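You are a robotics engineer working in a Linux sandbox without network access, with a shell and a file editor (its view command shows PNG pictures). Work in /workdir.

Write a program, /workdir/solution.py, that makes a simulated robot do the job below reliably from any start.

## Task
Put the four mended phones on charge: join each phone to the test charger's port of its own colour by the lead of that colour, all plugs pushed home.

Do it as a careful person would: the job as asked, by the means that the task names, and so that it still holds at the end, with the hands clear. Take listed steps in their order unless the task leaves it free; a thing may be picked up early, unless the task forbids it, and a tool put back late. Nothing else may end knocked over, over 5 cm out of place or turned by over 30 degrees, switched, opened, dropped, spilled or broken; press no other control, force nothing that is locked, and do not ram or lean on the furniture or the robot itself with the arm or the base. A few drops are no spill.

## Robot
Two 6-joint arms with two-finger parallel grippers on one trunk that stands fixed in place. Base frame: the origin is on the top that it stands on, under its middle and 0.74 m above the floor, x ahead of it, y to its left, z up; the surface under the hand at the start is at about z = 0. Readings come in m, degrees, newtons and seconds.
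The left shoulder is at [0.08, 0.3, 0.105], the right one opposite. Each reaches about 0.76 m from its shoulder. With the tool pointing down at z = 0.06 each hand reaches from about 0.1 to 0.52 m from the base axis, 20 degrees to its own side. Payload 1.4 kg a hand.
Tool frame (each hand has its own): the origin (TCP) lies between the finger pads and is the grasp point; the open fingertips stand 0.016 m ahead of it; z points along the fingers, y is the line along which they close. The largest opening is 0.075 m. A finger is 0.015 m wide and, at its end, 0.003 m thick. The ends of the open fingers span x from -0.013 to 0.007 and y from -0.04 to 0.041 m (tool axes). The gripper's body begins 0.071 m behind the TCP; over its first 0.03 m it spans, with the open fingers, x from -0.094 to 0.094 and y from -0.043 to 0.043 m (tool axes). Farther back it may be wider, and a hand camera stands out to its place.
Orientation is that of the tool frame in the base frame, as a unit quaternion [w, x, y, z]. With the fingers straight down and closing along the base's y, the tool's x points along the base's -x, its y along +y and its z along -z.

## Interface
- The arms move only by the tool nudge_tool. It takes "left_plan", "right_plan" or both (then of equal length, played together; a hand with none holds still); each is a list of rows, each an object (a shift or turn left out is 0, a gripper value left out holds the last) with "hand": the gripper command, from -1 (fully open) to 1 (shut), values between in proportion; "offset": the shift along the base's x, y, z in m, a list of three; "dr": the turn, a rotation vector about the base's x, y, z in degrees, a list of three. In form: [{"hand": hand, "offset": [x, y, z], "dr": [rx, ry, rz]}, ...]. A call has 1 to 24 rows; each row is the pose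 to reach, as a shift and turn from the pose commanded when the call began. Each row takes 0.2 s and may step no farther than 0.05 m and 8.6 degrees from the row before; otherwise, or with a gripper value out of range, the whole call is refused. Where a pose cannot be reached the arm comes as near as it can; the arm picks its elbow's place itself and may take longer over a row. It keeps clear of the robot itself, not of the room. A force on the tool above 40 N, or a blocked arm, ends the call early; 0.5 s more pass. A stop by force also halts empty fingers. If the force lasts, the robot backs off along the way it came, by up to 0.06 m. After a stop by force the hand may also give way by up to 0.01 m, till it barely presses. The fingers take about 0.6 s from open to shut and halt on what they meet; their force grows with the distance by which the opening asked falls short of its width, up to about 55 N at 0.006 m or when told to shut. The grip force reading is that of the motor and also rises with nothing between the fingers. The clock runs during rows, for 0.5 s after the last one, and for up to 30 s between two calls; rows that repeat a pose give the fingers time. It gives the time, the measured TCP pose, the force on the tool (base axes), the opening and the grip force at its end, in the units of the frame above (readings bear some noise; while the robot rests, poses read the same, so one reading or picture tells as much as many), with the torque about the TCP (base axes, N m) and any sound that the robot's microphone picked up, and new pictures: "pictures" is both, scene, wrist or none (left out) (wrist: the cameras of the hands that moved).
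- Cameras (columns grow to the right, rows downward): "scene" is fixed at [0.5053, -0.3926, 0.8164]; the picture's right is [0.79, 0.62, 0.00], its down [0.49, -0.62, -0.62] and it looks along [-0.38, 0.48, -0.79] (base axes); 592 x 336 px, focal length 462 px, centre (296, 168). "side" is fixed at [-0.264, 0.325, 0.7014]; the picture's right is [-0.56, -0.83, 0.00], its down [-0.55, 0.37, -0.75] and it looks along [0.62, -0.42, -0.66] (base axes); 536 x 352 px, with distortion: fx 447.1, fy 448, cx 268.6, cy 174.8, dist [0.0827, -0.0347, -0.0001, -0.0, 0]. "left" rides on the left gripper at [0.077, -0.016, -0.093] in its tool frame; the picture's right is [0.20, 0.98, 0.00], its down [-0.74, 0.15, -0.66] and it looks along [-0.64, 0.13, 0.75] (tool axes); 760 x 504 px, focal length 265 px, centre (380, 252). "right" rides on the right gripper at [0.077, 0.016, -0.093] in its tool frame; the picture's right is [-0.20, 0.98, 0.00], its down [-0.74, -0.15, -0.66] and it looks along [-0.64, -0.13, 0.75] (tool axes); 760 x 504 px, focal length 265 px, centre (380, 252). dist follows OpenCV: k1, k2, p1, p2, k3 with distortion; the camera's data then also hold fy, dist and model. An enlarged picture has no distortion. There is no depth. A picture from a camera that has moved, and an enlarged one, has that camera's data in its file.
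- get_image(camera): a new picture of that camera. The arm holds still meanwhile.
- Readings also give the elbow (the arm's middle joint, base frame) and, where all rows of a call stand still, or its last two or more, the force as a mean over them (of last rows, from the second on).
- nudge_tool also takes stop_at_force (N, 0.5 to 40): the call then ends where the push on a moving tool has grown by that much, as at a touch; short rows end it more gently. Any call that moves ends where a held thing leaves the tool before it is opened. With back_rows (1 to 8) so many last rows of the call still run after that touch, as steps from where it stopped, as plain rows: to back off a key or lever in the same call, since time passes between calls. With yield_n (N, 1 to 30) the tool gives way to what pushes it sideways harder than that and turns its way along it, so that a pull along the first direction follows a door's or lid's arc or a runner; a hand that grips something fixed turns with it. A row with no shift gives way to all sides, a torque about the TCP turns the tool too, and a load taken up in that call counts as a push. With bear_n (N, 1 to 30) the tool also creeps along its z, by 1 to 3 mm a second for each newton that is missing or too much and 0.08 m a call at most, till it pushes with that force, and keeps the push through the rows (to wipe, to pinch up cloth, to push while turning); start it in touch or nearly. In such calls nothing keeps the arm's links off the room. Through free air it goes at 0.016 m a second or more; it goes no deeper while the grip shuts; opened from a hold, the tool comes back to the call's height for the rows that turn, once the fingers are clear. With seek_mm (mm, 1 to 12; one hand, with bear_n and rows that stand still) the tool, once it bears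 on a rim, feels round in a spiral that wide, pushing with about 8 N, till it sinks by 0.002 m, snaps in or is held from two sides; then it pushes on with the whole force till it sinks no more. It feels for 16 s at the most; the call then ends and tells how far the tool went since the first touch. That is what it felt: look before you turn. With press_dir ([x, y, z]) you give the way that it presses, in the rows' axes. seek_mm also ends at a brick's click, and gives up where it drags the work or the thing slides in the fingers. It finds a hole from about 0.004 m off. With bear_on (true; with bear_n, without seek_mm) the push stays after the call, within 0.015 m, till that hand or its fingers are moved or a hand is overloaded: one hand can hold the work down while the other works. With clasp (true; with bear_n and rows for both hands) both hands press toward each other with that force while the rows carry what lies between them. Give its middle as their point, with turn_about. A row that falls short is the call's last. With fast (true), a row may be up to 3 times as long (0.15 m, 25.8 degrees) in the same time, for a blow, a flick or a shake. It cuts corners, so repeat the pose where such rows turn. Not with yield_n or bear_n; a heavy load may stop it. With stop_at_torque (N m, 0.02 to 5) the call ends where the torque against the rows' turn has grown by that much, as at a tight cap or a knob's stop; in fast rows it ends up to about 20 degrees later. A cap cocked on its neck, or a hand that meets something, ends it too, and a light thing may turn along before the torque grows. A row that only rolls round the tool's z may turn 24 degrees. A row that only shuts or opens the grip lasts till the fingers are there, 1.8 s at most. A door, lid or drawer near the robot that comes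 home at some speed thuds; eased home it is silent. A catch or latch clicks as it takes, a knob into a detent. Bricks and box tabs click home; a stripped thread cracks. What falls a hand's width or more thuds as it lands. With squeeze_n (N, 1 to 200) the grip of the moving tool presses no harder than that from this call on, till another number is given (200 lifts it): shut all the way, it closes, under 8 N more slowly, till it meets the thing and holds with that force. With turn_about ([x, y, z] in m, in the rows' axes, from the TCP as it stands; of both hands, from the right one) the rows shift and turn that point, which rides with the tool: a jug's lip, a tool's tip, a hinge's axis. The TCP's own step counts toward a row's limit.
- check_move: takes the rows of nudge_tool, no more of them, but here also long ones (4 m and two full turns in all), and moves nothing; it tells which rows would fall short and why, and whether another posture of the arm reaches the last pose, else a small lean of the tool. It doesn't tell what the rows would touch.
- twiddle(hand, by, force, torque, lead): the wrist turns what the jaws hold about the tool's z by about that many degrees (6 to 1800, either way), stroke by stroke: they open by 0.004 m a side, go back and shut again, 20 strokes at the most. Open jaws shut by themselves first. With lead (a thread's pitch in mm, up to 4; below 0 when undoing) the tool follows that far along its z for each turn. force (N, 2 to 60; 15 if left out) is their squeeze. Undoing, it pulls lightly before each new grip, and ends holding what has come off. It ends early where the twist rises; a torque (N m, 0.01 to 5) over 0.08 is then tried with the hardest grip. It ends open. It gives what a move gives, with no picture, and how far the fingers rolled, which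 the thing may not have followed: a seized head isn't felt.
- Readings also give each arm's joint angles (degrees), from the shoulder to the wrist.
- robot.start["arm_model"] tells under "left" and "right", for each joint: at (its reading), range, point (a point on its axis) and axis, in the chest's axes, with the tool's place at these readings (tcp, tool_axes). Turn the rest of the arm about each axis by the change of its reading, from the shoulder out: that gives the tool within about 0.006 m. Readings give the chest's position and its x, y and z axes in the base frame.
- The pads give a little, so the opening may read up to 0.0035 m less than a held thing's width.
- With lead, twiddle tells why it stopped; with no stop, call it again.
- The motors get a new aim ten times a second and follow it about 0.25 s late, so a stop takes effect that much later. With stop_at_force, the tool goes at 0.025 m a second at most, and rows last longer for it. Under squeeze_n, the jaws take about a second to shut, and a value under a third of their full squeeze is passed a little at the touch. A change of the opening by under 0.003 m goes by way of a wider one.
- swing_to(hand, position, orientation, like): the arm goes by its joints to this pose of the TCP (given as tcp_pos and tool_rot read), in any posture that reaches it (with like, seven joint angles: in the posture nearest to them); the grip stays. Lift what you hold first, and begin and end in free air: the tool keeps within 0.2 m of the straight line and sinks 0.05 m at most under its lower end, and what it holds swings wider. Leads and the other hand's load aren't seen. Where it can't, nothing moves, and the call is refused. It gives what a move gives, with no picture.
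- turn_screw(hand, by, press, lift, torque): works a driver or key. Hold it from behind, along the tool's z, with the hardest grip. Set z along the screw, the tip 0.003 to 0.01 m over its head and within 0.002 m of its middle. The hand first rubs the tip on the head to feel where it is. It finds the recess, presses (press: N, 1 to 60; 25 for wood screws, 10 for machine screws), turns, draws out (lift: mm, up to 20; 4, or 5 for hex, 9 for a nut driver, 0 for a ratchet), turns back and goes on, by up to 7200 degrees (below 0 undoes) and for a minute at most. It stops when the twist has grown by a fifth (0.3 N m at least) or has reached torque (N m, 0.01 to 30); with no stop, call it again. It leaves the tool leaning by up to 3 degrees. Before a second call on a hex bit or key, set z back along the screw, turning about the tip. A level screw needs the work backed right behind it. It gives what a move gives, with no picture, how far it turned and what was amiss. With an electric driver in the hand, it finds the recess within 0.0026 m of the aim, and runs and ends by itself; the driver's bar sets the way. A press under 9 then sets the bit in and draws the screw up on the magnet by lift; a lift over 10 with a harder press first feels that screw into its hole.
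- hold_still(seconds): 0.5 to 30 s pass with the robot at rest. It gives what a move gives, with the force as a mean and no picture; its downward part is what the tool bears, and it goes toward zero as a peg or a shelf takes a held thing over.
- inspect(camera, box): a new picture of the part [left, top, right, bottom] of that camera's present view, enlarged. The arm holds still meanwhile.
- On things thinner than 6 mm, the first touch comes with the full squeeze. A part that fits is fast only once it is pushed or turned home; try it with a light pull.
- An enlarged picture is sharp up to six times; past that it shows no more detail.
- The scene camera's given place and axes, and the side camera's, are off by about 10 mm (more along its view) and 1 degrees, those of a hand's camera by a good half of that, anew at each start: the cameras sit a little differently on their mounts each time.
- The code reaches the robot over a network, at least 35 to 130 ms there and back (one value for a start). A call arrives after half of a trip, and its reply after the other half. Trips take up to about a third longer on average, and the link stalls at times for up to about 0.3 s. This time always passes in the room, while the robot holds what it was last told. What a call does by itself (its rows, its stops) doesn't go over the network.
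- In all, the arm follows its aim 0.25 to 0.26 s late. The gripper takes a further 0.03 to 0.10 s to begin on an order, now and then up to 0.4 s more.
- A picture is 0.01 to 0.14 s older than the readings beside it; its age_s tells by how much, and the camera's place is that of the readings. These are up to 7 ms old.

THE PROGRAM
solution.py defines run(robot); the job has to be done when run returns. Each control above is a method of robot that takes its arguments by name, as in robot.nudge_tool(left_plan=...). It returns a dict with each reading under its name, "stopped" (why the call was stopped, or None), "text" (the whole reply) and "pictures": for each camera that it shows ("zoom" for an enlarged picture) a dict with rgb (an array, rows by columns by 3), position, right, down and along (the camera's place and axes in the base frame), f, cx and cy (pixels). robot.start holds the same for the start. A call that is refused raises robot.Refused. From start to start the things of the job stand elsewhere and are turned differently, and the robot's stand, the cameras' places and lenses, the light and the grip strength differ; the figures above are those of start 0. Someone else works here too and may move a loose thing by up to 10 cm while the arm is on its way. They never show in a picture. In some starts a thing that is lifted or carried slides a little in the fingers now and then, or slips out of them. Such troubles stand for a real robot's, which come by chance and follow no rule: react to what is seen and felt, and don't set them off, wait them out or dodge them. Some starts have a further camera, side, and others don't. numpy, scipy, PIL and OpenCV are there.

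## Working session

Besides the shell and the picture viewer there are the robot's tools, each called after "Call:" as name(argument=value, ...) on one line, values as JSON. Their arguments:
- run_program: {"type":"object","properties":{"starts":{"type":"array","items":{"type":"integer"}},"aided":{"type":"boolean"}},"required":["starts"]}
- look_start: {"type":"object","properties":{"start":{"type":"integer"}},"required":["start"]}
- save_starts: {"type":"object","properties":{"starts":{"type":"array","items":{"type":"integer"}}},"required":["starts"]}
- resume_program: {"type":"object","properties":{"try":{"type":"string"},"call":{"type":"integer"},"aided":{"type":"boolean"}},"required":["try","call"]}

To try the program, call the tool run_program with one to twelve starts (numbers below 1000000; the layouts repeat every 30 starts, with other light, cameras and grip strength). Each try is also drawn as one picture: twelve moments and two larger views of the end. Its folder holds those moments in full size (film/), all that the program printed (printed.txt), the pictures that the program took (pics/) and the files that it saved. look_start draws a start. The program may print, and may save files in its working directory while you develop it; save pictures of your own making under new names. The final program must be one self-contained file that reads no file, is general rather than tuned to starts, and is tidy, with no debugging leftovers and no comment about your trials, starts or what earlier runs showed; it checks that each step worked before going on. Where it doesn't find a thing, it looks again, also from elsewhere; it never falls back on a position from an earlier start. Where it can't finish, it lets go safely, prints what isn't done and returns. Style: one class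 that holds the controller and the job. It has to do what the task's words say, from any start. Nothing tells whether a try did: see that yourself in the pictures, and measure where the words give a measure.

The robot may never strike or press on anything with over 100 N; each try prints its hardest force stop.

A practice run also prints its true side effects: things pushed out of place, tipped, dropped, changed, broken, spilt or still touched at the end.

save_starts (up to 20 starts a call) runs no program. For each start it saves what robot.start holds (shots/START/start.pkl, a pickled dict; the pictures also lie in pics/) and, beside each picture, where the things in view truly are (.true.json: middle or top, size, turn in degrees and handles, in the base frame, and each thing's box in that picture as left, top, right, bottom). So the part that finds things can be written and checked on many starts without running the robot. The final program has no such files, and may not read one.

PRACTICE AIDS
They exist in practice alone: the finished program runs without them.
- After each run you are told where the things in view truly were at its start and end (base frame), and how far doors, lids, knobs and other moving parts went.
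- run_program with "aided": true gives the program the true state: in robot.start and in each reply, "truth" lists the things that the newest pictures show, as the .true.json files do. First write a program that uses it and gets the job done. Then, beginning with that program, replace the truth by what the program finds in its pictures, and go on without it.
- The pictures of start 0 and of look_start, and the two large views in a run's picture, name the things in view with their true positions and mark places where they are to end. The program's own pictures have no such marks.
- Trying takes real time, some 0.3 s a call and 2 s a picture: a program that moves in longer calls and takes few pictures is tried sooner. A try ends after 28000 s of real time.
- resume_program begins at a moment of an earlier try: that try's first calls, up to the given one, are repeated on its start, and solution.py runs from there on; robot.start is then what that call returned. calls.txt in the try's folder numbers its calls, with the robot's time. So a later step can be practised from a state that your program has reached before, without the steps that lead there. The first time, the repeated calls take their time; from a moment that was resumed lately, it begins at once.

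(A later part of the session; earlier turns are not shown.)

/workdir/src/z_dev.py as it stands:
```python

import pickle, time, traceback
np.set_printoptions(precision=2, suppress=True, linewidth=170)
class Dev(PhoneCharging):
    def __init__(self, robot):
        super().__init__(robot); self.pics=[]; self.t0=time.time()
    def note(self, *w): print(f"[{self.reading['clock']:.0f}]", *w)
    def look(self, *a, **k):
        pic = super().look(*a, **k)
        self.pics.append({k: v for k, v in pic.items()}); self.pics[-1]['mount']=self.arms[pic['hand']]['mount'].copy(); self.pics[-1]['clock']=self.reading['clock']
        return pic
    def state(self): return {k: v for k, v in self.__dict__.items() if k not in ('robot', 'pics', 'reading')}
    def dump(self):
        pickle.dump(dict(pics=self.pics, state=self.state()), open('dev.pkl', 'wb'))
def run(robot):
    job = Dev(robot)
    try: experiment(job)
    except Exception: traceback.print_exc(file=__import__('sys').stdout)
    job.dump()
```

```bash
cd /workdir && ls -la . src tools scratch runs && cat mk.sh && cat src/a_geom.py
```

```text
.:
total 76
drwxr-xr-x 10 agent agent  4096 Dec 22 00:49 .
drwxr-xr-x 22 root  root   4096 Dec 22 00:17 ..
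drwxr-xr-x  2 agent agent  4096 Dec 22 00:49 __pycache__
-rwxr-xr-x  1 agent agent   117 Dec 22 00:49 mk.sh
drwxr-xr-x  2 agent agent  4096 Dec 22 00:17 pics
drwxr-xr-x 11 agent agent  4096 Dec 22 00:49 runs
drwxr-xr-x  2 agent agent  4096 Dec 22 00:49 scratch
drwxr-xr-x 32 agent agent  4096 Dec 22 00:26 shots
-rw-r--r--  1 agent agent 31141 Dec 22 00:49 solution.py
drwxr-xr-x  2 agent agent  4096 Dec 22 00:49 src
drwxr-xr-x  3 agent agent  4096 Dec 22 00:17 start0
drwxr-xr-x  2 agent agent  4096 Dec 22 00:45 tools

runs:
total 44
drwxr-xr-x 11 agent agent 4096 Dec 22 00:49 .
drwxr-xr-x 10 agent agent 4096 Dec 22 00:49 ..
drwxr-xr-x  3 agent agent 4096 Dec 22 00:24 002_start1
drwxr-xr-x  4 agent agent 4096 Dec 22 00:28 004_start0
drwxr-xr-x  4 agent agent 4096 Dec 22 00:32 005_start0
drwxr-xr-x  4 agent agent 4096 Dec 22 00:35 006_start0
drwxr-xr-x  4 agent agent 4096 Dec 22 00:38 007_start0
drwxr-xr-x  4 agent agent 4096 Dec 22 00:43 008_start0
drwxr-xr-x  4 agent agent 4096 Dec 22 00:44 008_start1
drwxr-xr-x  4 agent agent 4096 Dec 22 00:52 009_start0
drwxr-xr-x  4 agent agent 4096 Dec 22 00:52 009_start1

scratch:
total 1976
drwxr-xr-x  2 agent agent    4096 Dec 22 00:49 .
drwxr-xr-x 10 agent agent    4096 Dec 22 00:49 ..
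-rw-r--r--  1 agent agent  120421 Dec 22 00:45 a.png
-rw-r--r--  1 agent agent 1848122 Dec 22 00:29 b.png
-rw-r--r--  1 agent agent    2554 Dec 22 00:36 ba.py
-rw-r--r--  1 agent agent    3128 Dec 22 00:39 ba2.py
-rw-r--r--  1 agent agent    1643 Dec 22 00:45 bl.py
-rw-r--r--  1 agent agent     771 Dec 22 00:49 e1.py
-rw-r--r--  1 agent agent    1303 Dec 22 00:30 p2.py
-rw-r--r--  1 agent agent     877 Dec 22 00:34 p3.py
-rw-r--r--  1 agent agent     949 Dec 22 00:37 p4.py
-rw-r--r--  1 agent agent    1826 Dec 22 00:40 p5.py
-rw-r--r--  1 agent agent    1869 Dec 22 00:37 pf.py
-rw-r--r--  1 agent agent    1422 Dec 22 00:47 t1.py

src:
total 48
drwxr-xr-x  2 agent agent  4096 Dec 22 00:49 .
drwxr-xr-x 10 agent agent  4096 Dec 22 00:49 ..
-rw-r--r--  1 agent agent  4185 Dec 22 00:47 a_geom.py
-rw-r--r--  1 agent agent 11270 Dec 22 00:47 b_vision.py
-rw-r--r--  1 agent agent 14013 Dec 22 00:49 c_arm.py
-rw-r--r--  1 agent agent   902 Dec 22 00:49 z_dev.py

tools:
total 28
drwxr-xr-x  2 agent agent 4096 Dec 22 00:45 .
drwxr-xr-x 10 agent agent 4096 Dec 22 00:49 ..
-rw-r--r--  1 agent agent 3614 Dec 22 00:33 plib.py
-rw-r--r--  1 agent agent  844 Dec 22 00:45 plot.py
-rw-r--r--  1 agent agent  461 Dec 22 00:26 sheet.py
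-rwxr-xr-x  1 agent agent  565 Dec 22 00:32 show.py
-rw-r--r--  1 agent agent 3828 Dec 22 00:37 v0.py
#!/bin/bash
cd /workdir; cat src/[a-y]_*.py src/z_dev.py "$@" > solution.py; python3 -m py_compile solution.py; date
"""Put four phones on charge: each lead joins the phone and the charger port of its own colour.

The hand cameras find the ports and the plugs. Each plug is picked up, measured in the hand,
lined up with its port by sight, pushed home and checked.
"""
import cv2
import numpy as np
from scipy.ndimage import map_coordinates
from scipy.optimize import least_squares

HANDS = ("left", "right")
COLOURS = ("red", "green", "yellow", "blue")
KINDS = ("wide", "narrow")

# Sizes of the parts, m. A plug's frame lies in the middle of its body, x towards its metal tip.
BODY = {"wide": np.array([0.0240, 0.0160, 0.0080]), "narrow": np.array([0.0210, 0.0120, 0.0070])}
BODY_RADIUS = 0.002
SHELL = {"wide": 0.010, "narrow": 0.007}
SLOT = {"wide": np.array([0.01395, 0.00635]), "narrow": np.array([0.01025, 0.0044])}  # mid-rim
RIM = 0.00067
PORT_HEIGHT = 0.031

# The hand. TIP is the rear corner of the finger ends in the tool frame.
TIP = np.array([0.0047, 0.0, 0.0185])
TIP_INSET = 0.0017
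FULL_OPENING = 0.075
TILT = 30.0
JOINTS = [0, 1, 3, 4, 5, 6]
DEADBAND = np.radians([0.45, 1.2, 1.0, 0.7, 0.85, 0.65])
CORNERS = np.array([[a, b, c] for a in (-1, 1) for b in (-1, 1) for c in (-1, 1)], float)


# ---------------------------------------------------------------- geometry

def rot(vector):
    return cv2.Rodrigues(np.asarray(vector, float))[0]


def rotvec(matrix):
    skew = np.array([matrix[2, 1] - matrix[1, 2], matrix[0, 2] - matrix[2, 0], matrix[1, 0] - matrix[0, 1]]) / 2
    sine, cosine = np.linalg.norm(skew), (np.trace(matrix) - 1) / 2
    if sine < 1e-6:
        return skew if cosine > 0 else cv2.Rodrigues(np.ascontiguousarray(matrix))[0].ravel()
    return skew / sine * np.arctan2(sine, cosine)


def frame(position=(0, 0, 0), axes=np.eye(3)):
    pose = np.eye(4)
    pose[:3, :3], pose[:3, 3] = axes, position
    return pose


def inv(pose):
    return frame(-pose[:3, :3].T @ pose[:3, 3], pose[:3, :3].T)


def apply(pose, points):
    return np.asarray(points) @ pose[:3, :3].T + pose[:3, 3]


def unit(vectors):
    return vectors / (np.linalg.norm(vectors, axis=-1, keepdims=True) + 1e-12)


def square_up(matrix):
    u, _, vt = np.linalg.svd(matrix)
    return u @ vt


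def quaternion_matrix(quaternion):
    w, v = quaternion[0], np.array(quaternion[1:], float)
    return rot(unit(v) * 2 * np.arctan2(np.linalg.norm(v), w))


def heading(pose):
    return np.arctan2(pose[1, 0], pose[0, 0])


def level(position, yaw):
    return frame(position, rot([0, 0, yaw]))


def hand_axes(yaw, tilt):
    """Tool axes with the camera looking along yaw (rad) and the fingers leaning ahead by tilt (deg)."""
    return rot([0, 0, yaw]) @ rot([0, -np.radians(tilt), 0]) @ np.diag([-1.0, 1.0, -1.0])


def between(a, b, share):
    turn = rot(rotvec(b[:3, :3] @ a[:3, :3].T) * share)
    return frame(a[:3, 3] + (b[:3, 3] - a[:3, 3]) * share, turn @ a[:3, :3])


def gap(a, b):
    """Distance (m) and angle (deg) between two poses."""
    return np.linalg.norm(a[:3, 3] - b[:3, 3]), np.degrees(np.linalg.norm(rotvec(a[:3, :3] @ b[:3, :3].T)))


def forward(chain, q, jacobian=False):
    """Tool pose at joint angles q, and on request its Jacobian."""
    turn, shift, axes, points = np.eye(3), np.zeros(3), [], []
    for axis, point, angle in zip(chain["axes"], chain["points"], q - chain["home"]):
        axes.append(turn @ axis)
        points.append(turn @ point + shift)
        step = rot(axis * angle)
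        shift = shift + turn @ (point - step @ point)
        turn = turn @ step
    pose = frame(shift, turn) @ chain["tool"]
    if not jacobian:
        return pose
    axes = np.array(axes)
    return pose, np.vstack([np.cross(axes, pose[:3, 3] - np.array(points)).T, axes.T])


def inverse(chain, pose, q):
    """Joint angles near q that reach the pose, or None."""
    q = np.array(q, float)
    for _ in range(40):
        now, jac = forward(chain, q, True)
        error = np.r_[pose[:3, 3] - now[:3, 3], rotvec(pose[:3, :3] @ now[:3, :3].T)]
        if np.abs(error).max() < 1e-6:
            return q
        step = np.linalg.solve(jac.T @ jac + 1e-7 * np.eye(6), jac.T @ error)
        q += step * min(1.0, 0.4 / np.abs(step).max())
    return None
```

```bash
cd /workdir && cat src/b_vision.py
```

```text
# ---------------------------------------------------------------- pictures

def rays(pic, pixels):
    """Unit rays, in the camera's frame, through pixels."""
    flat = (np.atleast_2d(pixels) + 0.5 - [pic["cx"], pic["cy"]]) / pic["f"]
    return unit(np.c_[flat, np.ones(len(flat))])


def project(pic, points):
    points = np.asarray(points)
    return points[..., :2] / np.maximum(points[..., 2:], 1e-3) * pic["f"] + [pic["cx"] - 0.5, pic["cy"] - 0.5]


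def sample(image, pixels):
    where = [pixels[..., 1], pixels[..., 0]]
    if image.ndim == 2:
        return map_coordinates(image, where, order=1, mode="nearest")
    return np.stack([map_coordinates(image[..., c], where, order=1, mode="nearest") for c in range(3)], -1)


def in_picture(pic, pixels, margin=3):
    height, width = pic["rgb"].shape[:2]
    u, v = pixels[..., 0], pixels[..., 1]
    return (u > margin) & (v > margin) & (u < width - 1 - margin) & (v < height - 1 - margin)


def smooth(pic):
    if "smooth" not in pic:
        pic["smooth"] = cv2.GaussianBlur(pic["rgb"].astype(np.float32), (0, 0), 0.7)
    return pic["smooth"]


def likeness(rgb, colour):
    """How much of a colour each pixel shows: about 1 on a lead, below 0.5 on wood and greys."""
    r, g, b = rgb[..., 0], rgb[..., 1], rgb[..., 2]
    top = np.maximum(rgb.max(-1), 25)
    if colour == "red":
        return (r - np.maximum(g, b)) / top / 0.55 - 0.22
    if colour == "green":
        return (g - np.maximum(r, b)) / top / 0.55 + 0.15
    if colour == "blue":
        return (np.minimum(b - r, 2.2 * (b - g))) / top / 0.7
    return (np.minimum(r, g) - b) / top / 0.32 - 0.9


def colour_map(pic, colour):
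    if colour not in pic:
        pic[colour] = likeness(smooth(pic), colour)
    return pic[colour]


def finger_mask(pic):
    """Dark grey pixels."""
    rgb = smooth(pic)
    top = rgb.max(-1)
    return (top < 115) & (top - rgb.min(-1) < 8 + 0.27 * top)


def find_slots(pic):
    """Dark four-sided holes in coloured faces: a list of (colour, middle pixel, area in px)."""
    found = []
    grey = smooth(pic).mean(-1)
    for colour in COLOURS:
        mask = (colour_map(pic, colour) > 0.55).astype(np.uint8)
        outlines, tree = cv2.findContours(mask, cv2.RETR_CCOMP, cv2.CHAIN_APPROX_NONE)
        for outline, links in zip(outlines, tree[0] if outlines else []):
            area = cv2.contourArea(outline)
            if links[3] < 0 or area < 60 or area < 0.8 * cv2.contourArea(cv2.convexHull(outline)):
                continue
            middle = outline[:, 0].mean(0)
            if sample(grey, middle[None])[0] < 110:
                found.append((colour, middle, area))
    return found


def slot_outline(kind):
    """Points along the middle of a port's rim, and their outward normals, in the port's frame."""
    points, normals = [], []
    half = SLOT[kind] / 2
    for axis, count in ((1, 20), (0, 8)):
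        for sign in (-1, 1):
            for along in np.linspace(-1, 1, count) * (half[1 - axis] - 0.0007):
                point, normal = np.zeros(3), np.zeros(3)
                point[1 + axis], point[2 - axis], normal[1 + axis] = sign * half[axis], along, sign
                points.append(point)
                normals.append(normal)
    return np.array(points), np.array(normals)


def rim_points(pic, colour, kind, port, reach):
    """Where the bright rim shows, within reach (m) of where a port pose puts it.

    Gives the model points, the pixels found for them and the rim's normals in the picture.
    """
    points, normals = slot_outline(kind)
    steps = np.linspace(-reach, reach, 41)

    def across(offsets):
        return project(pic, apply(port, points[:, None] + offsets[..., None] * normals[:, None]))

    white = smooth(pic).min(-1)
    side = max(1.1 * RIM, 3.0 * port[2, 3] / pic["f"])
    inner, outer = across(steps[None] - side), across(steps[None] + side)
    ridge = sample(white, across(steps[None])) - np.maximum(sample(white, inner), sample(white, outer))
    hole, face = sample(smooth(pic), inner), sample(colour_map(pic, colour), outer)
    ridge[(face < 0.45) | (hole.max(-1) > 150) | (likeness(hole, colour) > face - 0.25)] = 0
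    best = ridge.argmax(1)
    fine = steps[best][:, None] + np.linspace(-side, side, 21)
    profile = sample(white, across(fine))
    floor = np.maximum(profile[:, 0], profile[:, -1])[:, None]
    weight = np.maximum(profile - floor - 0.25 * (profile.max(1, keepdims=True) - floor), 0)
    offsets = (weight * fine).sum(1, keepdims=True) / (weight.sum(1, keepdims=True) + 1e-9)
    pixels = across(offsets)[:, 0]
    tangent = unit(project(pic, apply(port, points + 1e-4 * np.cross(normals, [1, 0, 0])))
                   - project(pic, apply(port, points)))
    strength = ridge.max(1)
    good = (strength > max(8, 0.3 * np.percentile(strength, 90))) & (weight.sum(1) > 0) & in_picture(pic, pixels)
    return points[good], pixels[good], np.c_[-tangent[:, 1], tangent[:, 0]][good]


def moved(pose, change):
    """The pose shifted by change[:3] and turned about its origin by change[3:], both in its own axes."""
    return pose @ frame(change[:3], rot(change[3:]))


def fit_port(pic, colour, kind, guess, spread, turn=1.0, reach=0.002):
    """Pose of a port in the camera's frame (x into the port), or None.

    The guess is trusted to spread (m) along the line of sight and to turn (deg).
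    """
    sight = guess[:3, :3].T @ unit(guess[:3, 3])
    change = np.zeros(6)
    for reach in (reach, reach / 2, 0.0005):
        points, pixels, normals = rim_points(pic, colour, kind, moved(guess, change), reach)
        if len(points) < 12:
            return None

        def misfit(x):
            off = ((project(pic, apply(moved(guess, x), points)) - pixels) * normals).sum(1)
            pull = np.r_[x[:3] / 0.01, x[:3] @ sight / spread, x[3:] / np.radians(turn)]
            return np.r_[np.sign(off) * np.sqrt(np.log1p((off / 0.7) ** 2)), pull]

        change = least_squares(misfit, change, x_scale=[0.001] * 3 + [0.01] * 3, method="lm").x
    pose = moved(guess, change)
    good = np.abs(((project(pic, apply(pose, points)) - pixels) * normals).sum(1)) < 1.2
    ends = np.abs(points[:, 1]) > SLOT[kind][0] / 2 - 1e-6
    if (good & ends).sum() < 3 or (good & ~ends).sum() < 8:
        return None
    return {"pose": pose, "share": good.sum() / 56, "points": points[good], "pixels": pixels[good],
            "normals": normals[good]}


def outline_points(pic, colour):
    """Sub-pixel edge points of a colour's patches, with their outward normals."""
    if (colour, "edge") not in pic:
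        mask = (colour_map(pic, colour) > 0.5).astype(np.uint8)
        points, normals = [np.zeros((0, 2))], [np.zeros((0, 2))]
        lag, stride = (4, 3) if pic["f"] > 600 else (2, 1)
        for outline in cv2.findContours(mask, cv2.RETR_LIST, cv2.CHAIN_APPROX_NONE)[0]:
            if len(outline) > 20:
                chain = outline[:, 0].astype(float)
                tangent = unit(np.roll(chain, -lag, 0) - np.roll(chain, lag, 0))
                points.append(chain[::stride])
                normals.append(np.c_[-tangent[:, 1], tangent[:, 0]][::stride])
        points, normals = np.vstack(points), np.vstack(normals)
        steps = np.arange(-lag + 0.5, lag + 1.01, 0.5)
        profile = sample(smooth(pic), points[:, None] + steps[:, None] * normals[:, None])
        chroma = profile - 0.75 * profile.mean(-1, keepdims=True)
        jump = unit(chroma[:, -1] - chroma[:, 0])
        slope = np.maximum((np.diff(chroma, axis=1) * jump[:, None]).sum(-1), 0) ** 2
        points = points + normals * ((slope * (steps[1:] - 0.25)).sum(1) / (slope.sum(1) + 1e-9))[:, None]
        keep = in_picture(pic, points)
        pic[colour, "edge"] = points[keep], normals[keep]
    return pic[colour, "edge"]


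def outline_distance(directions, plug, kind):
    """How far rays pass outside a plug body's outline, m; below 0 inside."""
    along = unit(plug[:3, 3])
    right = unit(np.cross([0, 1, 0], along))
    view = np.array([right, np.cross(along, right), along])
    corners = apply(plug, CORNERS * (BODY[kind] / 2 - BODY_RADIUS)) @ view.T
    directions = directions @ view.T
    flat = corners[:, :2] / corners[:, 2:]
    first = cv2.convexHull((flat * 1000).astype(np.float32), returnPoints=False).ravel()
    second = np.roll(first, -1)
    edge = flat[second] - flat[first]
    offset = (directions[:, :2] / directions[:, 2:])[:, None] - flat[first]
    share = np.clip((offset * edge).sum(2) / (edge * edge).sum(1), 0, 1)
    distance = np.linalg.norm(offset - share[..., None] * edge, axis=2)
    nearest, rows = distance.argmin(1), np.arange(len(directions))
    inside = (edge[:, 0] * offset[..., 1] - edge[:, 1] * offset[..., 0] > 0).all(1)
    share = share[rows, nearest]
    depth = (1 - share) * corners[first[nearest], 2] + share * corners[second[nearest], 2]
    return np.where(inside, -1, 1) * distance[rows, nearest] * depth - BODY_RADIUS


def body_outline(pic, plug, kind):
    """A plug body's outline in the picture, as a polygon."""
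    ball = unit(np.array([[a, b, c] for a in range(-2, 3) for b in range(-2, 3) for c in range(-2, 3)], float))
    surface = (CORNERS * (BODY[kind] / 2 - BODY_RADIUS))[:, None] + BODY_RADIUS * ball
    return cv2.convexHull(project(pic, apply(plug, surface.reshape(-1, 3))).astype(np.float32))[:, 0]


def fit_plug(pic, colour, kind, guess, spread, gate=0.003, hidden=None):
    """Pose of a plug in the camera's frame from its outline, or None.

    spread: how far the guess may be off along (m) and about (deg) the plug's own axes.
    hidden: a mask of things in front, whose edges are not the plug's.
    """
    points, normals = outline_points(pic, colour)
    near = rays(pic, points) @ unit(guess[:3, 3]) > np.cos((0.016 + gate) / np.linalg.norm(guess[:3, 3]))
    if hidden is not None:
        near &= sample(hidden.astype(np.float32), points + 4 * normals) < 0.5
    points, normals = points[near], normals[near]
    if len(points) < 25:
        return None
    sight, beside = rays(pic, points), rays(pic, points + normals)
    pixel = np.linalg.norm(beside - sight, axis=1) * np.linalg.norm(guess[:3, 3])
    spread = np.r_[spread[:3], np.radians(spread[3:])]
    finest = max(0.00012, 0.45 * np.median(pixel))
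    change = np.zeros(6)
    for gate in np.geomspace(gate, 3 * finest, 5):
        pose = moved(guess, change)
        distance = outline_distance(sight, pose, kind)
        use = (np.abs(distance) < gate) & (outline_distance(beside, pose, kind) - distance > 0.8 * pixel)
        if use.sum() < 20:
            return None

        def misfit(x):
            off = outline_distance(sight[use], moved(guess, x), kind) / (gate / 3)
            return np.r_[np.sign(off) * np.sqrt(np.log1p(off ** 2) * 60 / max(use.sum(), 60)), x / spread]

        change = least_squares(misfit, change, x_scale=[0.001] * 3 + [0.05] * 3, method="lm", max_nfev=60).x
    pose = moved(guess, change)
    good = use & (np.abs(outline_distance(sight, pose, kind)) < 1.5 * finest)
    length = cv2.arcLength(body_outline(pic, pose, kind), True)
    return {"pose": pose, "share": good.sum() * (3.3 if pic["f"] > 600 else 1.1) / length, "pixels": points[good],
            "strain": np.linalg.norm(change / spread)}
```

```bash
cd /workdir && cat src/c_arm.py src/z_dev.py; cat tools/show.py tools/sheet.py
```

```text
def find_fingertips(pic):
    """Pixels of the two finger ends in a close picture of the open hand, or None."""
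    mask = cv2.morphologyEx(finger_mask(pic).astype(np.uint8), cv2.MORPH_OPEN, np.ones((3, 3), np.uint8))
    count, labels, stats, _ = cv2.connectedComponentsWithStats(mask)
    rooted = [k for k in range(1, count) if stats[k, 1] + stats[k, 3] == mask.shape[0] and stats[k, 4] > 1500]
    rows, columns = np.nonzero(np.isin(labels, rooted))
    tips = []
    for half in (columns < mask.shape[1] / 2, columns >= mask.shape[1] / 2):
        if not half.any() or rows[half].min() < 5:
            return None
        top = rows[half].min()
        end = half & (rows < top + 0.007 * pic["f"])
        if np.ptp(columns[end]) > 0.04 * pic["f"]:
            return None
        tips.append([columns[end].mean(), top + 0.001 * pic["f"]])
    return np.array(tips)


class Trouble(Exception):
    """A step did not work."""


class PhoneCharging:
    """The controller of both arms, and the job."""

    def __init__(self, robot):
        self.robot = robot
        self.reading = robot.start
        self.arms = {hand: self.new_arm(hand) for hand in HANDS}
        self.ports = {}
        self.sightings = []
        self.row = level([0.42, 0, PORT_HEIGHT], 0)

    def note(self, *words):
        pass

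    # ------------------------------------------------------------ the arms

    def new_arm(self, hand):
        start = self.robot.start
        model = start["arm_model"][hand]
        chest = frame(start["chest position"], np.array(start["chest axes"]).T)
        chain = {"home": np.radians(model["at"])[JOINTS],
                 "axes": unit(np.array(model["axis"])[JOINTS] @ chest[:3, :3].T),
                 "points": apply(chest, np.array(model["point"])[JOINTS]),
                 "tool": chest @ frame(model["tcp"], square_up(np.array(model["tool_axes"]).T))}
        mount = inv(chain["tool"]) @ self.read_camera(start["pictures"][hand])
        return {"chain": chain, "range": np.radians(model["range"])[JOINTS], "side": 1 if hand == "left" else -1,
                "q": chain["home"].copy(), "aim": chain["home"].copy(), "edges": np.array([-DEADBAND, DEADBAND]),
                "read_mount": mount, "mount": mount.copy(), "error": np.zeros(9)}

    @staticmethod
    def read_camera(pic):
        return frame(pic["position"], square_up(np.array([pic["right"], pic["down"], pic["along"]]).T))

    def take(self, reply):
        """Keep a reply's readings; the joint angles are sharpened by the finer reading of the tool."""
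        self.reading = reply
        for hand, arm in self.arms.items():
            coarse = np.radians(reply[hand + "_joint angles"])[JOINTS]
            pose, jac = forward(arm["chain"], coarse, True)
            turn = rotvec(quaternion_matrix(reply[hand + "_tool_rot"]) @ pose[:3, :3].T)
            error = np.r_[np.array(reply[hand + "_tcp_pos"]) - pose[:3, 3], turn]
            weight = np.array([14.0] * 3 + [1.0] * 3)
            system = np.vstack([jac * weight[:, None], np.eye(6)])
            arm["q"] = coarse + np.linalg.lstsq(system, np.r_[error * weight, np.zeros(6)], rcond=None)[0]
        return reply

    def tool(self, hand, q=None, error=None):
        """Best estimate of the tool's true pose."""
        arm = self.arms[hand]
        q, error = arm["q"] if q is None else q, arm["error"] if error is None else error
        return forward(arm["chain"], q + error[:6]) @ frame(error[6:])

    def solve(self, hand, pose, near=None, margin=2.5):
        """Joint readings at which the tool truly has this pose, or None."""
        arm = self.arms[hand]
        near = arm["q"] if near is None else near
        q = inverse(arm["chain"], pose @ frame(-arm["error"][6:]), near + arm["error"][:6])
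        if q is None:
            return None
        q = q - arm["error"][:6]
        low, high = (arm["range"] + np.radians([margin, -margin])).T
        return q if (q > low).all() and (q < high).all() else None

    def send(self, hand, aims, **options):
        """Command joint aims, one to a row."""
        arm = self.arms[hand]
        grip = options.pop("grip", None)
        steps, last = [], arm["aim"]
        for aim in aims:
            distance, angle = gap(forward(arm["chain"], aim), forward(arm["chain"], last))
            count = int(max(1, np.ceil(distance / 0.045), np.ceil(angle / 7.5)))
            steps += [last + (aim - last) * (k + 1) / count for k in range(count)]
            last = aim
        for first in range(0, len(steps), 24):
            origin, rows = forward(arm["chain"], arm["aim"]), []
            for aim in steps[first:first + 24]:
                pose = forward(arm["chain"], aim)
                rows.append({"offset": (pose[:3, 3] - origin[:3, 3]).tolist(),
                             "dr": np.degrees(rotvec(pose[:3, :3] @ origin[:3, :3].T)).tolist()})
                if grip is not None:
                    rows[-1]["hand"] = float(grip)
            reply = self.take(self.robot.nudge_tool(**{hand + "_plan": rows}, **options))
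            arm["aim"] = aim
            if reply["stopped"] or "out of reach" in reply["text"]:
                self.note("SEND", reply["stopped"], reply["text"])
                arm["aim"] = arm["q"].copy()
                raise Trouble(f"the {hand} arm did not get through its move")
        return reply

    def follow(self, hand, path, learn=True, **options):
        """Lead the joints along a path. Each aim runs ahead of its joint by that joint's friction."""
        arm = self.arms[hand]
        middle, half = arm["edges"].mean(0), (arm["edges"][1] - arm["edges"][0]) / 2
        start, lead = arm["q"], arm["aim"] - arm["q"]
        marks = [start] + list(path)
        aims, way = [], np.zeros(6)
        for k in range(len(path)):
            ahead = marks[min(k + 3, len(path))] - marks[k]
            way = np.clip(way + ahead / np.radians(0.06), -1, 1) if k == 0 or len(path) - k > 2 else way
            if k == 0:
                aims += [start + lead + (middle + half * way - lead) * share for share in (0.5, 0.85)]
            aims.append(path[k] + middle + half * way)
        reply = self.send(hand, aims + [aims[-1]], **options)
        if learn:
            miss = np.clip(path[-1] - arm["q"], -0.01, 0.01) * (np.abs(way) == 1)
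            arm["edges"] += miss * np.array([np.where(way < 0, 0.5, 0.15), np.where(way > 0, 0.5, 0.15)])
        return reply

    def plan(self, hand, poses, step=0.03, turn=6.0, least=1):
        """Joint path along straight lines through true tool poses, or None."""
        path, last, q = [], self.tool(hand), self.arms[hand]["q"]
        for pose in poses:
            distance, angle = gap(last, pose)
            count = int(max(least, np.ceil(distance / step), np.ceil(angle / turn)))
            for k in range(count):
                q = self.solve(hand, between(last, pose, (k + 1) / count), q, margin=1.5)
                if q is None:
                    return None
                path.append(q)
            last = pose
        return path

    def go(self, hand, *poses, step=0.03, turn=6.0, least=1, **options):
        path = self.plan(hand, poses, step, turn, least)
        if path is None:
            raise Trouble(f"the {hand} arm cannot reach")
        return self.follow(hand, path, **options)

    def open_to(self, hand, width):
        arm = self.arms[hand]
        return self.send(hand, [arm["aim"]] * 3, grip=1 - 2 * width / FULL_OPENING)

    # ------------------------------------------------------------ the cameras

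    def look(self, hand, point=None, zoom=1.0):
        """A picture from a hand's camera; with a point (camera frame), an enlarged one around it."""
        arm = self.arms[hand]
        if point is None:
            pic = dict(self.robot.get_image(camera=hand)["pictures"][hand])
        else:
            whole = self.robot.start["pictures"][hand]
            size = np.array(whole["rgb"].shape[1::-1])
            corner = np.clip(project(whole, point) - size / zoom / 2, 0, size - size / zoom)
            box = [int(round(value)) for value in np.r_[corner, corner + size / zoom]]
            pic = dict(self.robot.inspect(camera=hand, box=box)["pictures"]["zoom"])
        q = inverse(arm["chain"], self.read_camera(pic) @ inv(arm["read_mount"]), arm["q"])
        pic.update(hand=hand, q=arm["q"] if q is None else q)
        pic["pose"] = self.camera(hand, pic["q"])
        return pic

    def camera(self, hand, q=None, error=None):
        return self.tool(hand, q, error) @ self.arms[hand]["mount"]

    def look_at(self, hand, place, zoom):
        return self.look(hand, apply(inv(self.camera(hand)), place), zoom)

    def find_own_fingers(self, hand):
        """Tie the camera to the fingers by where it sees their open ends."""
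        arm = self.arms[hand]
        pic = self.look(hand, apply(inv(arm["mount"]), TIP), 3.2)
        tips = find_fingertips(pic)
        if tips is None:
            return False
        sight = rays(pic, tips) @ arm["mount"][:3, :3].T
        span = self.reading[hand + "_grip_width"] + 2 * TIP_INSET
        depth = np.linalg.lstsq(np.c_[-sight[0], sight[1]], [0, span, 0], rcond=None)[0]
        place = TIP - (sight * depth[:, None]).mean(0)
        self.note("fingers", hand, tips, (place - arm["read_mount"][:3, 3]) * 1e3,
                  (sight[1] * depth[1] - sight[0] * depth[0]) * 1e3)
        if np.linalg.norm(place - arm["read_mount"][:3, 3]) > 0.018:
            return False
        arm["mount"][:3, 3] = place
        return True

    def spot_ports(self, pic):
        """Measure every empty port that a picture shows."""
        upright = pic["pose"][:3, :3].T @ self.row[:3, :3]
        for colour, pixel, area in find_slots(pic):
            sight = rays(pic, pixel)[0]
            facing = abs(sight @ upright[:, 0])
            depths = {kind: pic["f"] * np.sqrt(np.prod(SLOT[kind] + RIM) * facing / sight[2] ** 3 / area)
                      for kind in KINDS}
            flanks = apply(frame(sight * depths["wide"], upright), [[0, y, 0] for y in (-0.018, 0.018)])
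            same = sample(colour_map(pic, colour), project(pic, flanks)) > 0.5
            kind = "narrow" if same.all() else "wide"
            guess = frame(sight * depths[kind], upright)
            if same[0] != same[1] or abs((pic["pose"] @ guess)[2, 3] - PORT_HEIGHT) > 0.04:
                continue
            fit = fit_port(pic, colour, kind, guess, 0.02, turn=5.0)
            if fit and fit["share"] > 0.7:
                self.sightings.append((pic["hand"], pic["q"], (colour, kind), fit["pose"]))
                self.ports.setdefault((colour, kind), pic["pose"] @ fit["pose"])

    def calibrate(self):
        """Fit the places of the ports and the errors of both arms to all sightings of ports."""
        names = sorted(self.ports)

        def unpack(x):
            row = level([x[18], 0, PORT_HEIGHT], x[19])
            return row, {name: row @ frame(x[20 + 3 * k:23 + 3 * k]) for k, name in enumerate(names)}

        def misfit(x):
            ports, cameras, out = unpack(x)[1], {}, []
            for hand, q, name, seen in self.sightings:
                key = hand, q.tobytes()
                if key not in cameras:
                    cameras[key] = inv(self.camera(hand, q, x[:9] if hand == "left" else x[9:18]))
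                expected = cameras[key] @ ports[name]
                off, sight = seen[:3, 3] - expected[:3, 3], unit(seen[:3, 3])
                out += [(off - 0.6 * (off @ sight) * sight) / 0.0012,
                        rotvec(seen[:3, :3] @ expected[:3, :3].T) / np.radians(1.5)]
            out = np.concatenate(out)
            return np.r_[np.sign(out) * 2 * np.sqrt(np.log1p(out ** 2 / 4)), x / spread]

        spread = np.r_[([0.035] * 6 + [0.003] * 3) * 2, 10, 1, [0.001, 10, 0.001] * len(names)]
        ahead = np.median([port[0, 3] for port in self.ports.values()])
        guess = np.r_[self.arms["left"]["error"], self.arms["right"]["error"], ahead, heading(self.row),
                      np.ravel([[0, self.ports[name][1, 3], 0] for name in names])]
        x = least_squares(misfit, guess, x_scale=np.minimum(spread, 0.03), method="lm", max_nfev=1500).x
        self.arms["left"]["error"], self.arms["right"]["error"] = x[:9], x[9:18]
        self.row, self.ports = unpack(x)
        self.note("calib", len(self.sightings), np.degrees(x[:6]), x[6:9] * 1e3, np.degrees(x[9:15]), x[15:18] * 1e3,
                  "\n row", x[18], np.degrees(x[19]), {n: (p[:3, 3] * 1e3).round(1).tolist() for n, p in self.ports.items()},
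                  "\n rms", np.sqrt((misfit(x)[:-len(x)].reshape(-1, 6) ** 2).mean(0)))

    def park(self, hand):
        side = self.arms[hand]["side"]
        self.go(hand, frame([0.38, 0.30 * side, 0.13], hand_axes(0, 10)))

    def survey(self):
        """Find the eight ports, and learn each arm's errors from them."""
        for hand in HANDS:
            side = self.arms[hand]["side"]
            tied = False
            for x, y, z, yaw, tilt in ((0.31, 0.19, 0.10, 0, 0), (0.36, 0.16, 0.11, 0, 25),
                                       (0.35, 0.0, 0.10, 20, 30), (0.34, 0.2, 0.09, -30, 25)):
                self.go(hand, frame([x, y * side, z], hand_axes(np.radians(yaw * side), tilt)))
                tied = tied or self.find_own_fingers(hand)
                if tilt:
                    for turn in (-22, 22):
                        camera = self.camera(hand)[:3, 3]
                        ahead = self.row[0, 3] - camera[0]
                        across = camera[1] + ahead * np.tan(np.radians(yaw * side + turn))
                        self.spot_ports(self.look_at(hand, [self.row[0, 3], across, PORT_HEIGHT], 3.0))
                    if self.ports:
                        self.row[0, 3] = np.median([port[0, 3] for port in self.ports.values()])
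                    self.note(hand, tied, [s[2] for s in self.sightings if s[0] == hand])
            self.park(hand)
        self.calibrate()


import pickle, time, traceback
np.set_printoptions(precision=2, suppress=True, linewidth=170)
class Dev(PhoneCharging):
    def __init__(self, robot):
        super().__init__(robot); self.pics=[]; self.t0=time.time()
    def note(self, *w): print(f"[{self.reading['clock']:.0f}]", *w)
    def look(self, *a, **k):
        pic = super().look(*a, **k)
        self.pics.append({k: v for k, v in pic.items()}); self.pics[-1]['mount']=self.arms[pic['hand']]['mount'].copy(); self.pics[-1]['clock']=self.reading['clock']
        return pic
    def state(self): return {k: v for k, v in self.__dict__.items() if k not in ('robot', 'pics', 'reading')}
    def dump(self):
        pickle.dump(dict(pics=self.pics, state=self.state()), open('dev.pkl', 'wb'))
def run(robot):
    job = Dev(robot)
    try: experiment(job)
    except Exception: traceback.print_exc(file=__import__('sys').stdout)
    job.dump()
#!/usr/bin/env python3
"""show.py RUN out cols scale name..."""
import sys,glob; sys.path.insert(0,'/workdir/tools')
from sheet import *
run,out,cols,scale=sys.argv[1:5]
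d=sorted(glob.glob(f'/workdir/runs/{run}*'))[-1]
ims=[]
for n in sys.argv[5:]:
    for f in sorted(glob.glob(f'{d}/pics/{n}*.png')) or sorted(glob.glob(f'{d}/{n}*.png')) or sorted(glob.glob(f'{d}/{n}*.jpg')):
        im=cv2.imread(f); cv2.putText(im,f.split('/')[-1][:-4],(5,22),0,0.7,(255,255,255),2); ims.append(im)
cv2.imwrite(f'/workdir/scratch/{out}.png',sheet(ims,int(cols),float(scale)))
import pickle,sys,numpy as np,cv2
def sheet(imgs,cols,scale=1.0):
    imgs=[cv2.resize(i,None,fx=scale,fy=scale,interpolation=cv2.INTER_AREA if scale<1 else cv2.INTER_CUBIC) for i in imgs]
    h=max(i.shape[0] for i in imgs); w=max(i.shape[1] for i in imgs)
    rows=(len(imgs)+cols-1)//cols
    S=np.zeros((rows*h,cols*w,3),np.uint8)
    for k,i in enumerate(imgs):
        S[(k//cols)*h:(k//cols)*h+i.shape[0],(k%cols)*w:(k%cols)*w+i.shape[1]]=i
    return S
```

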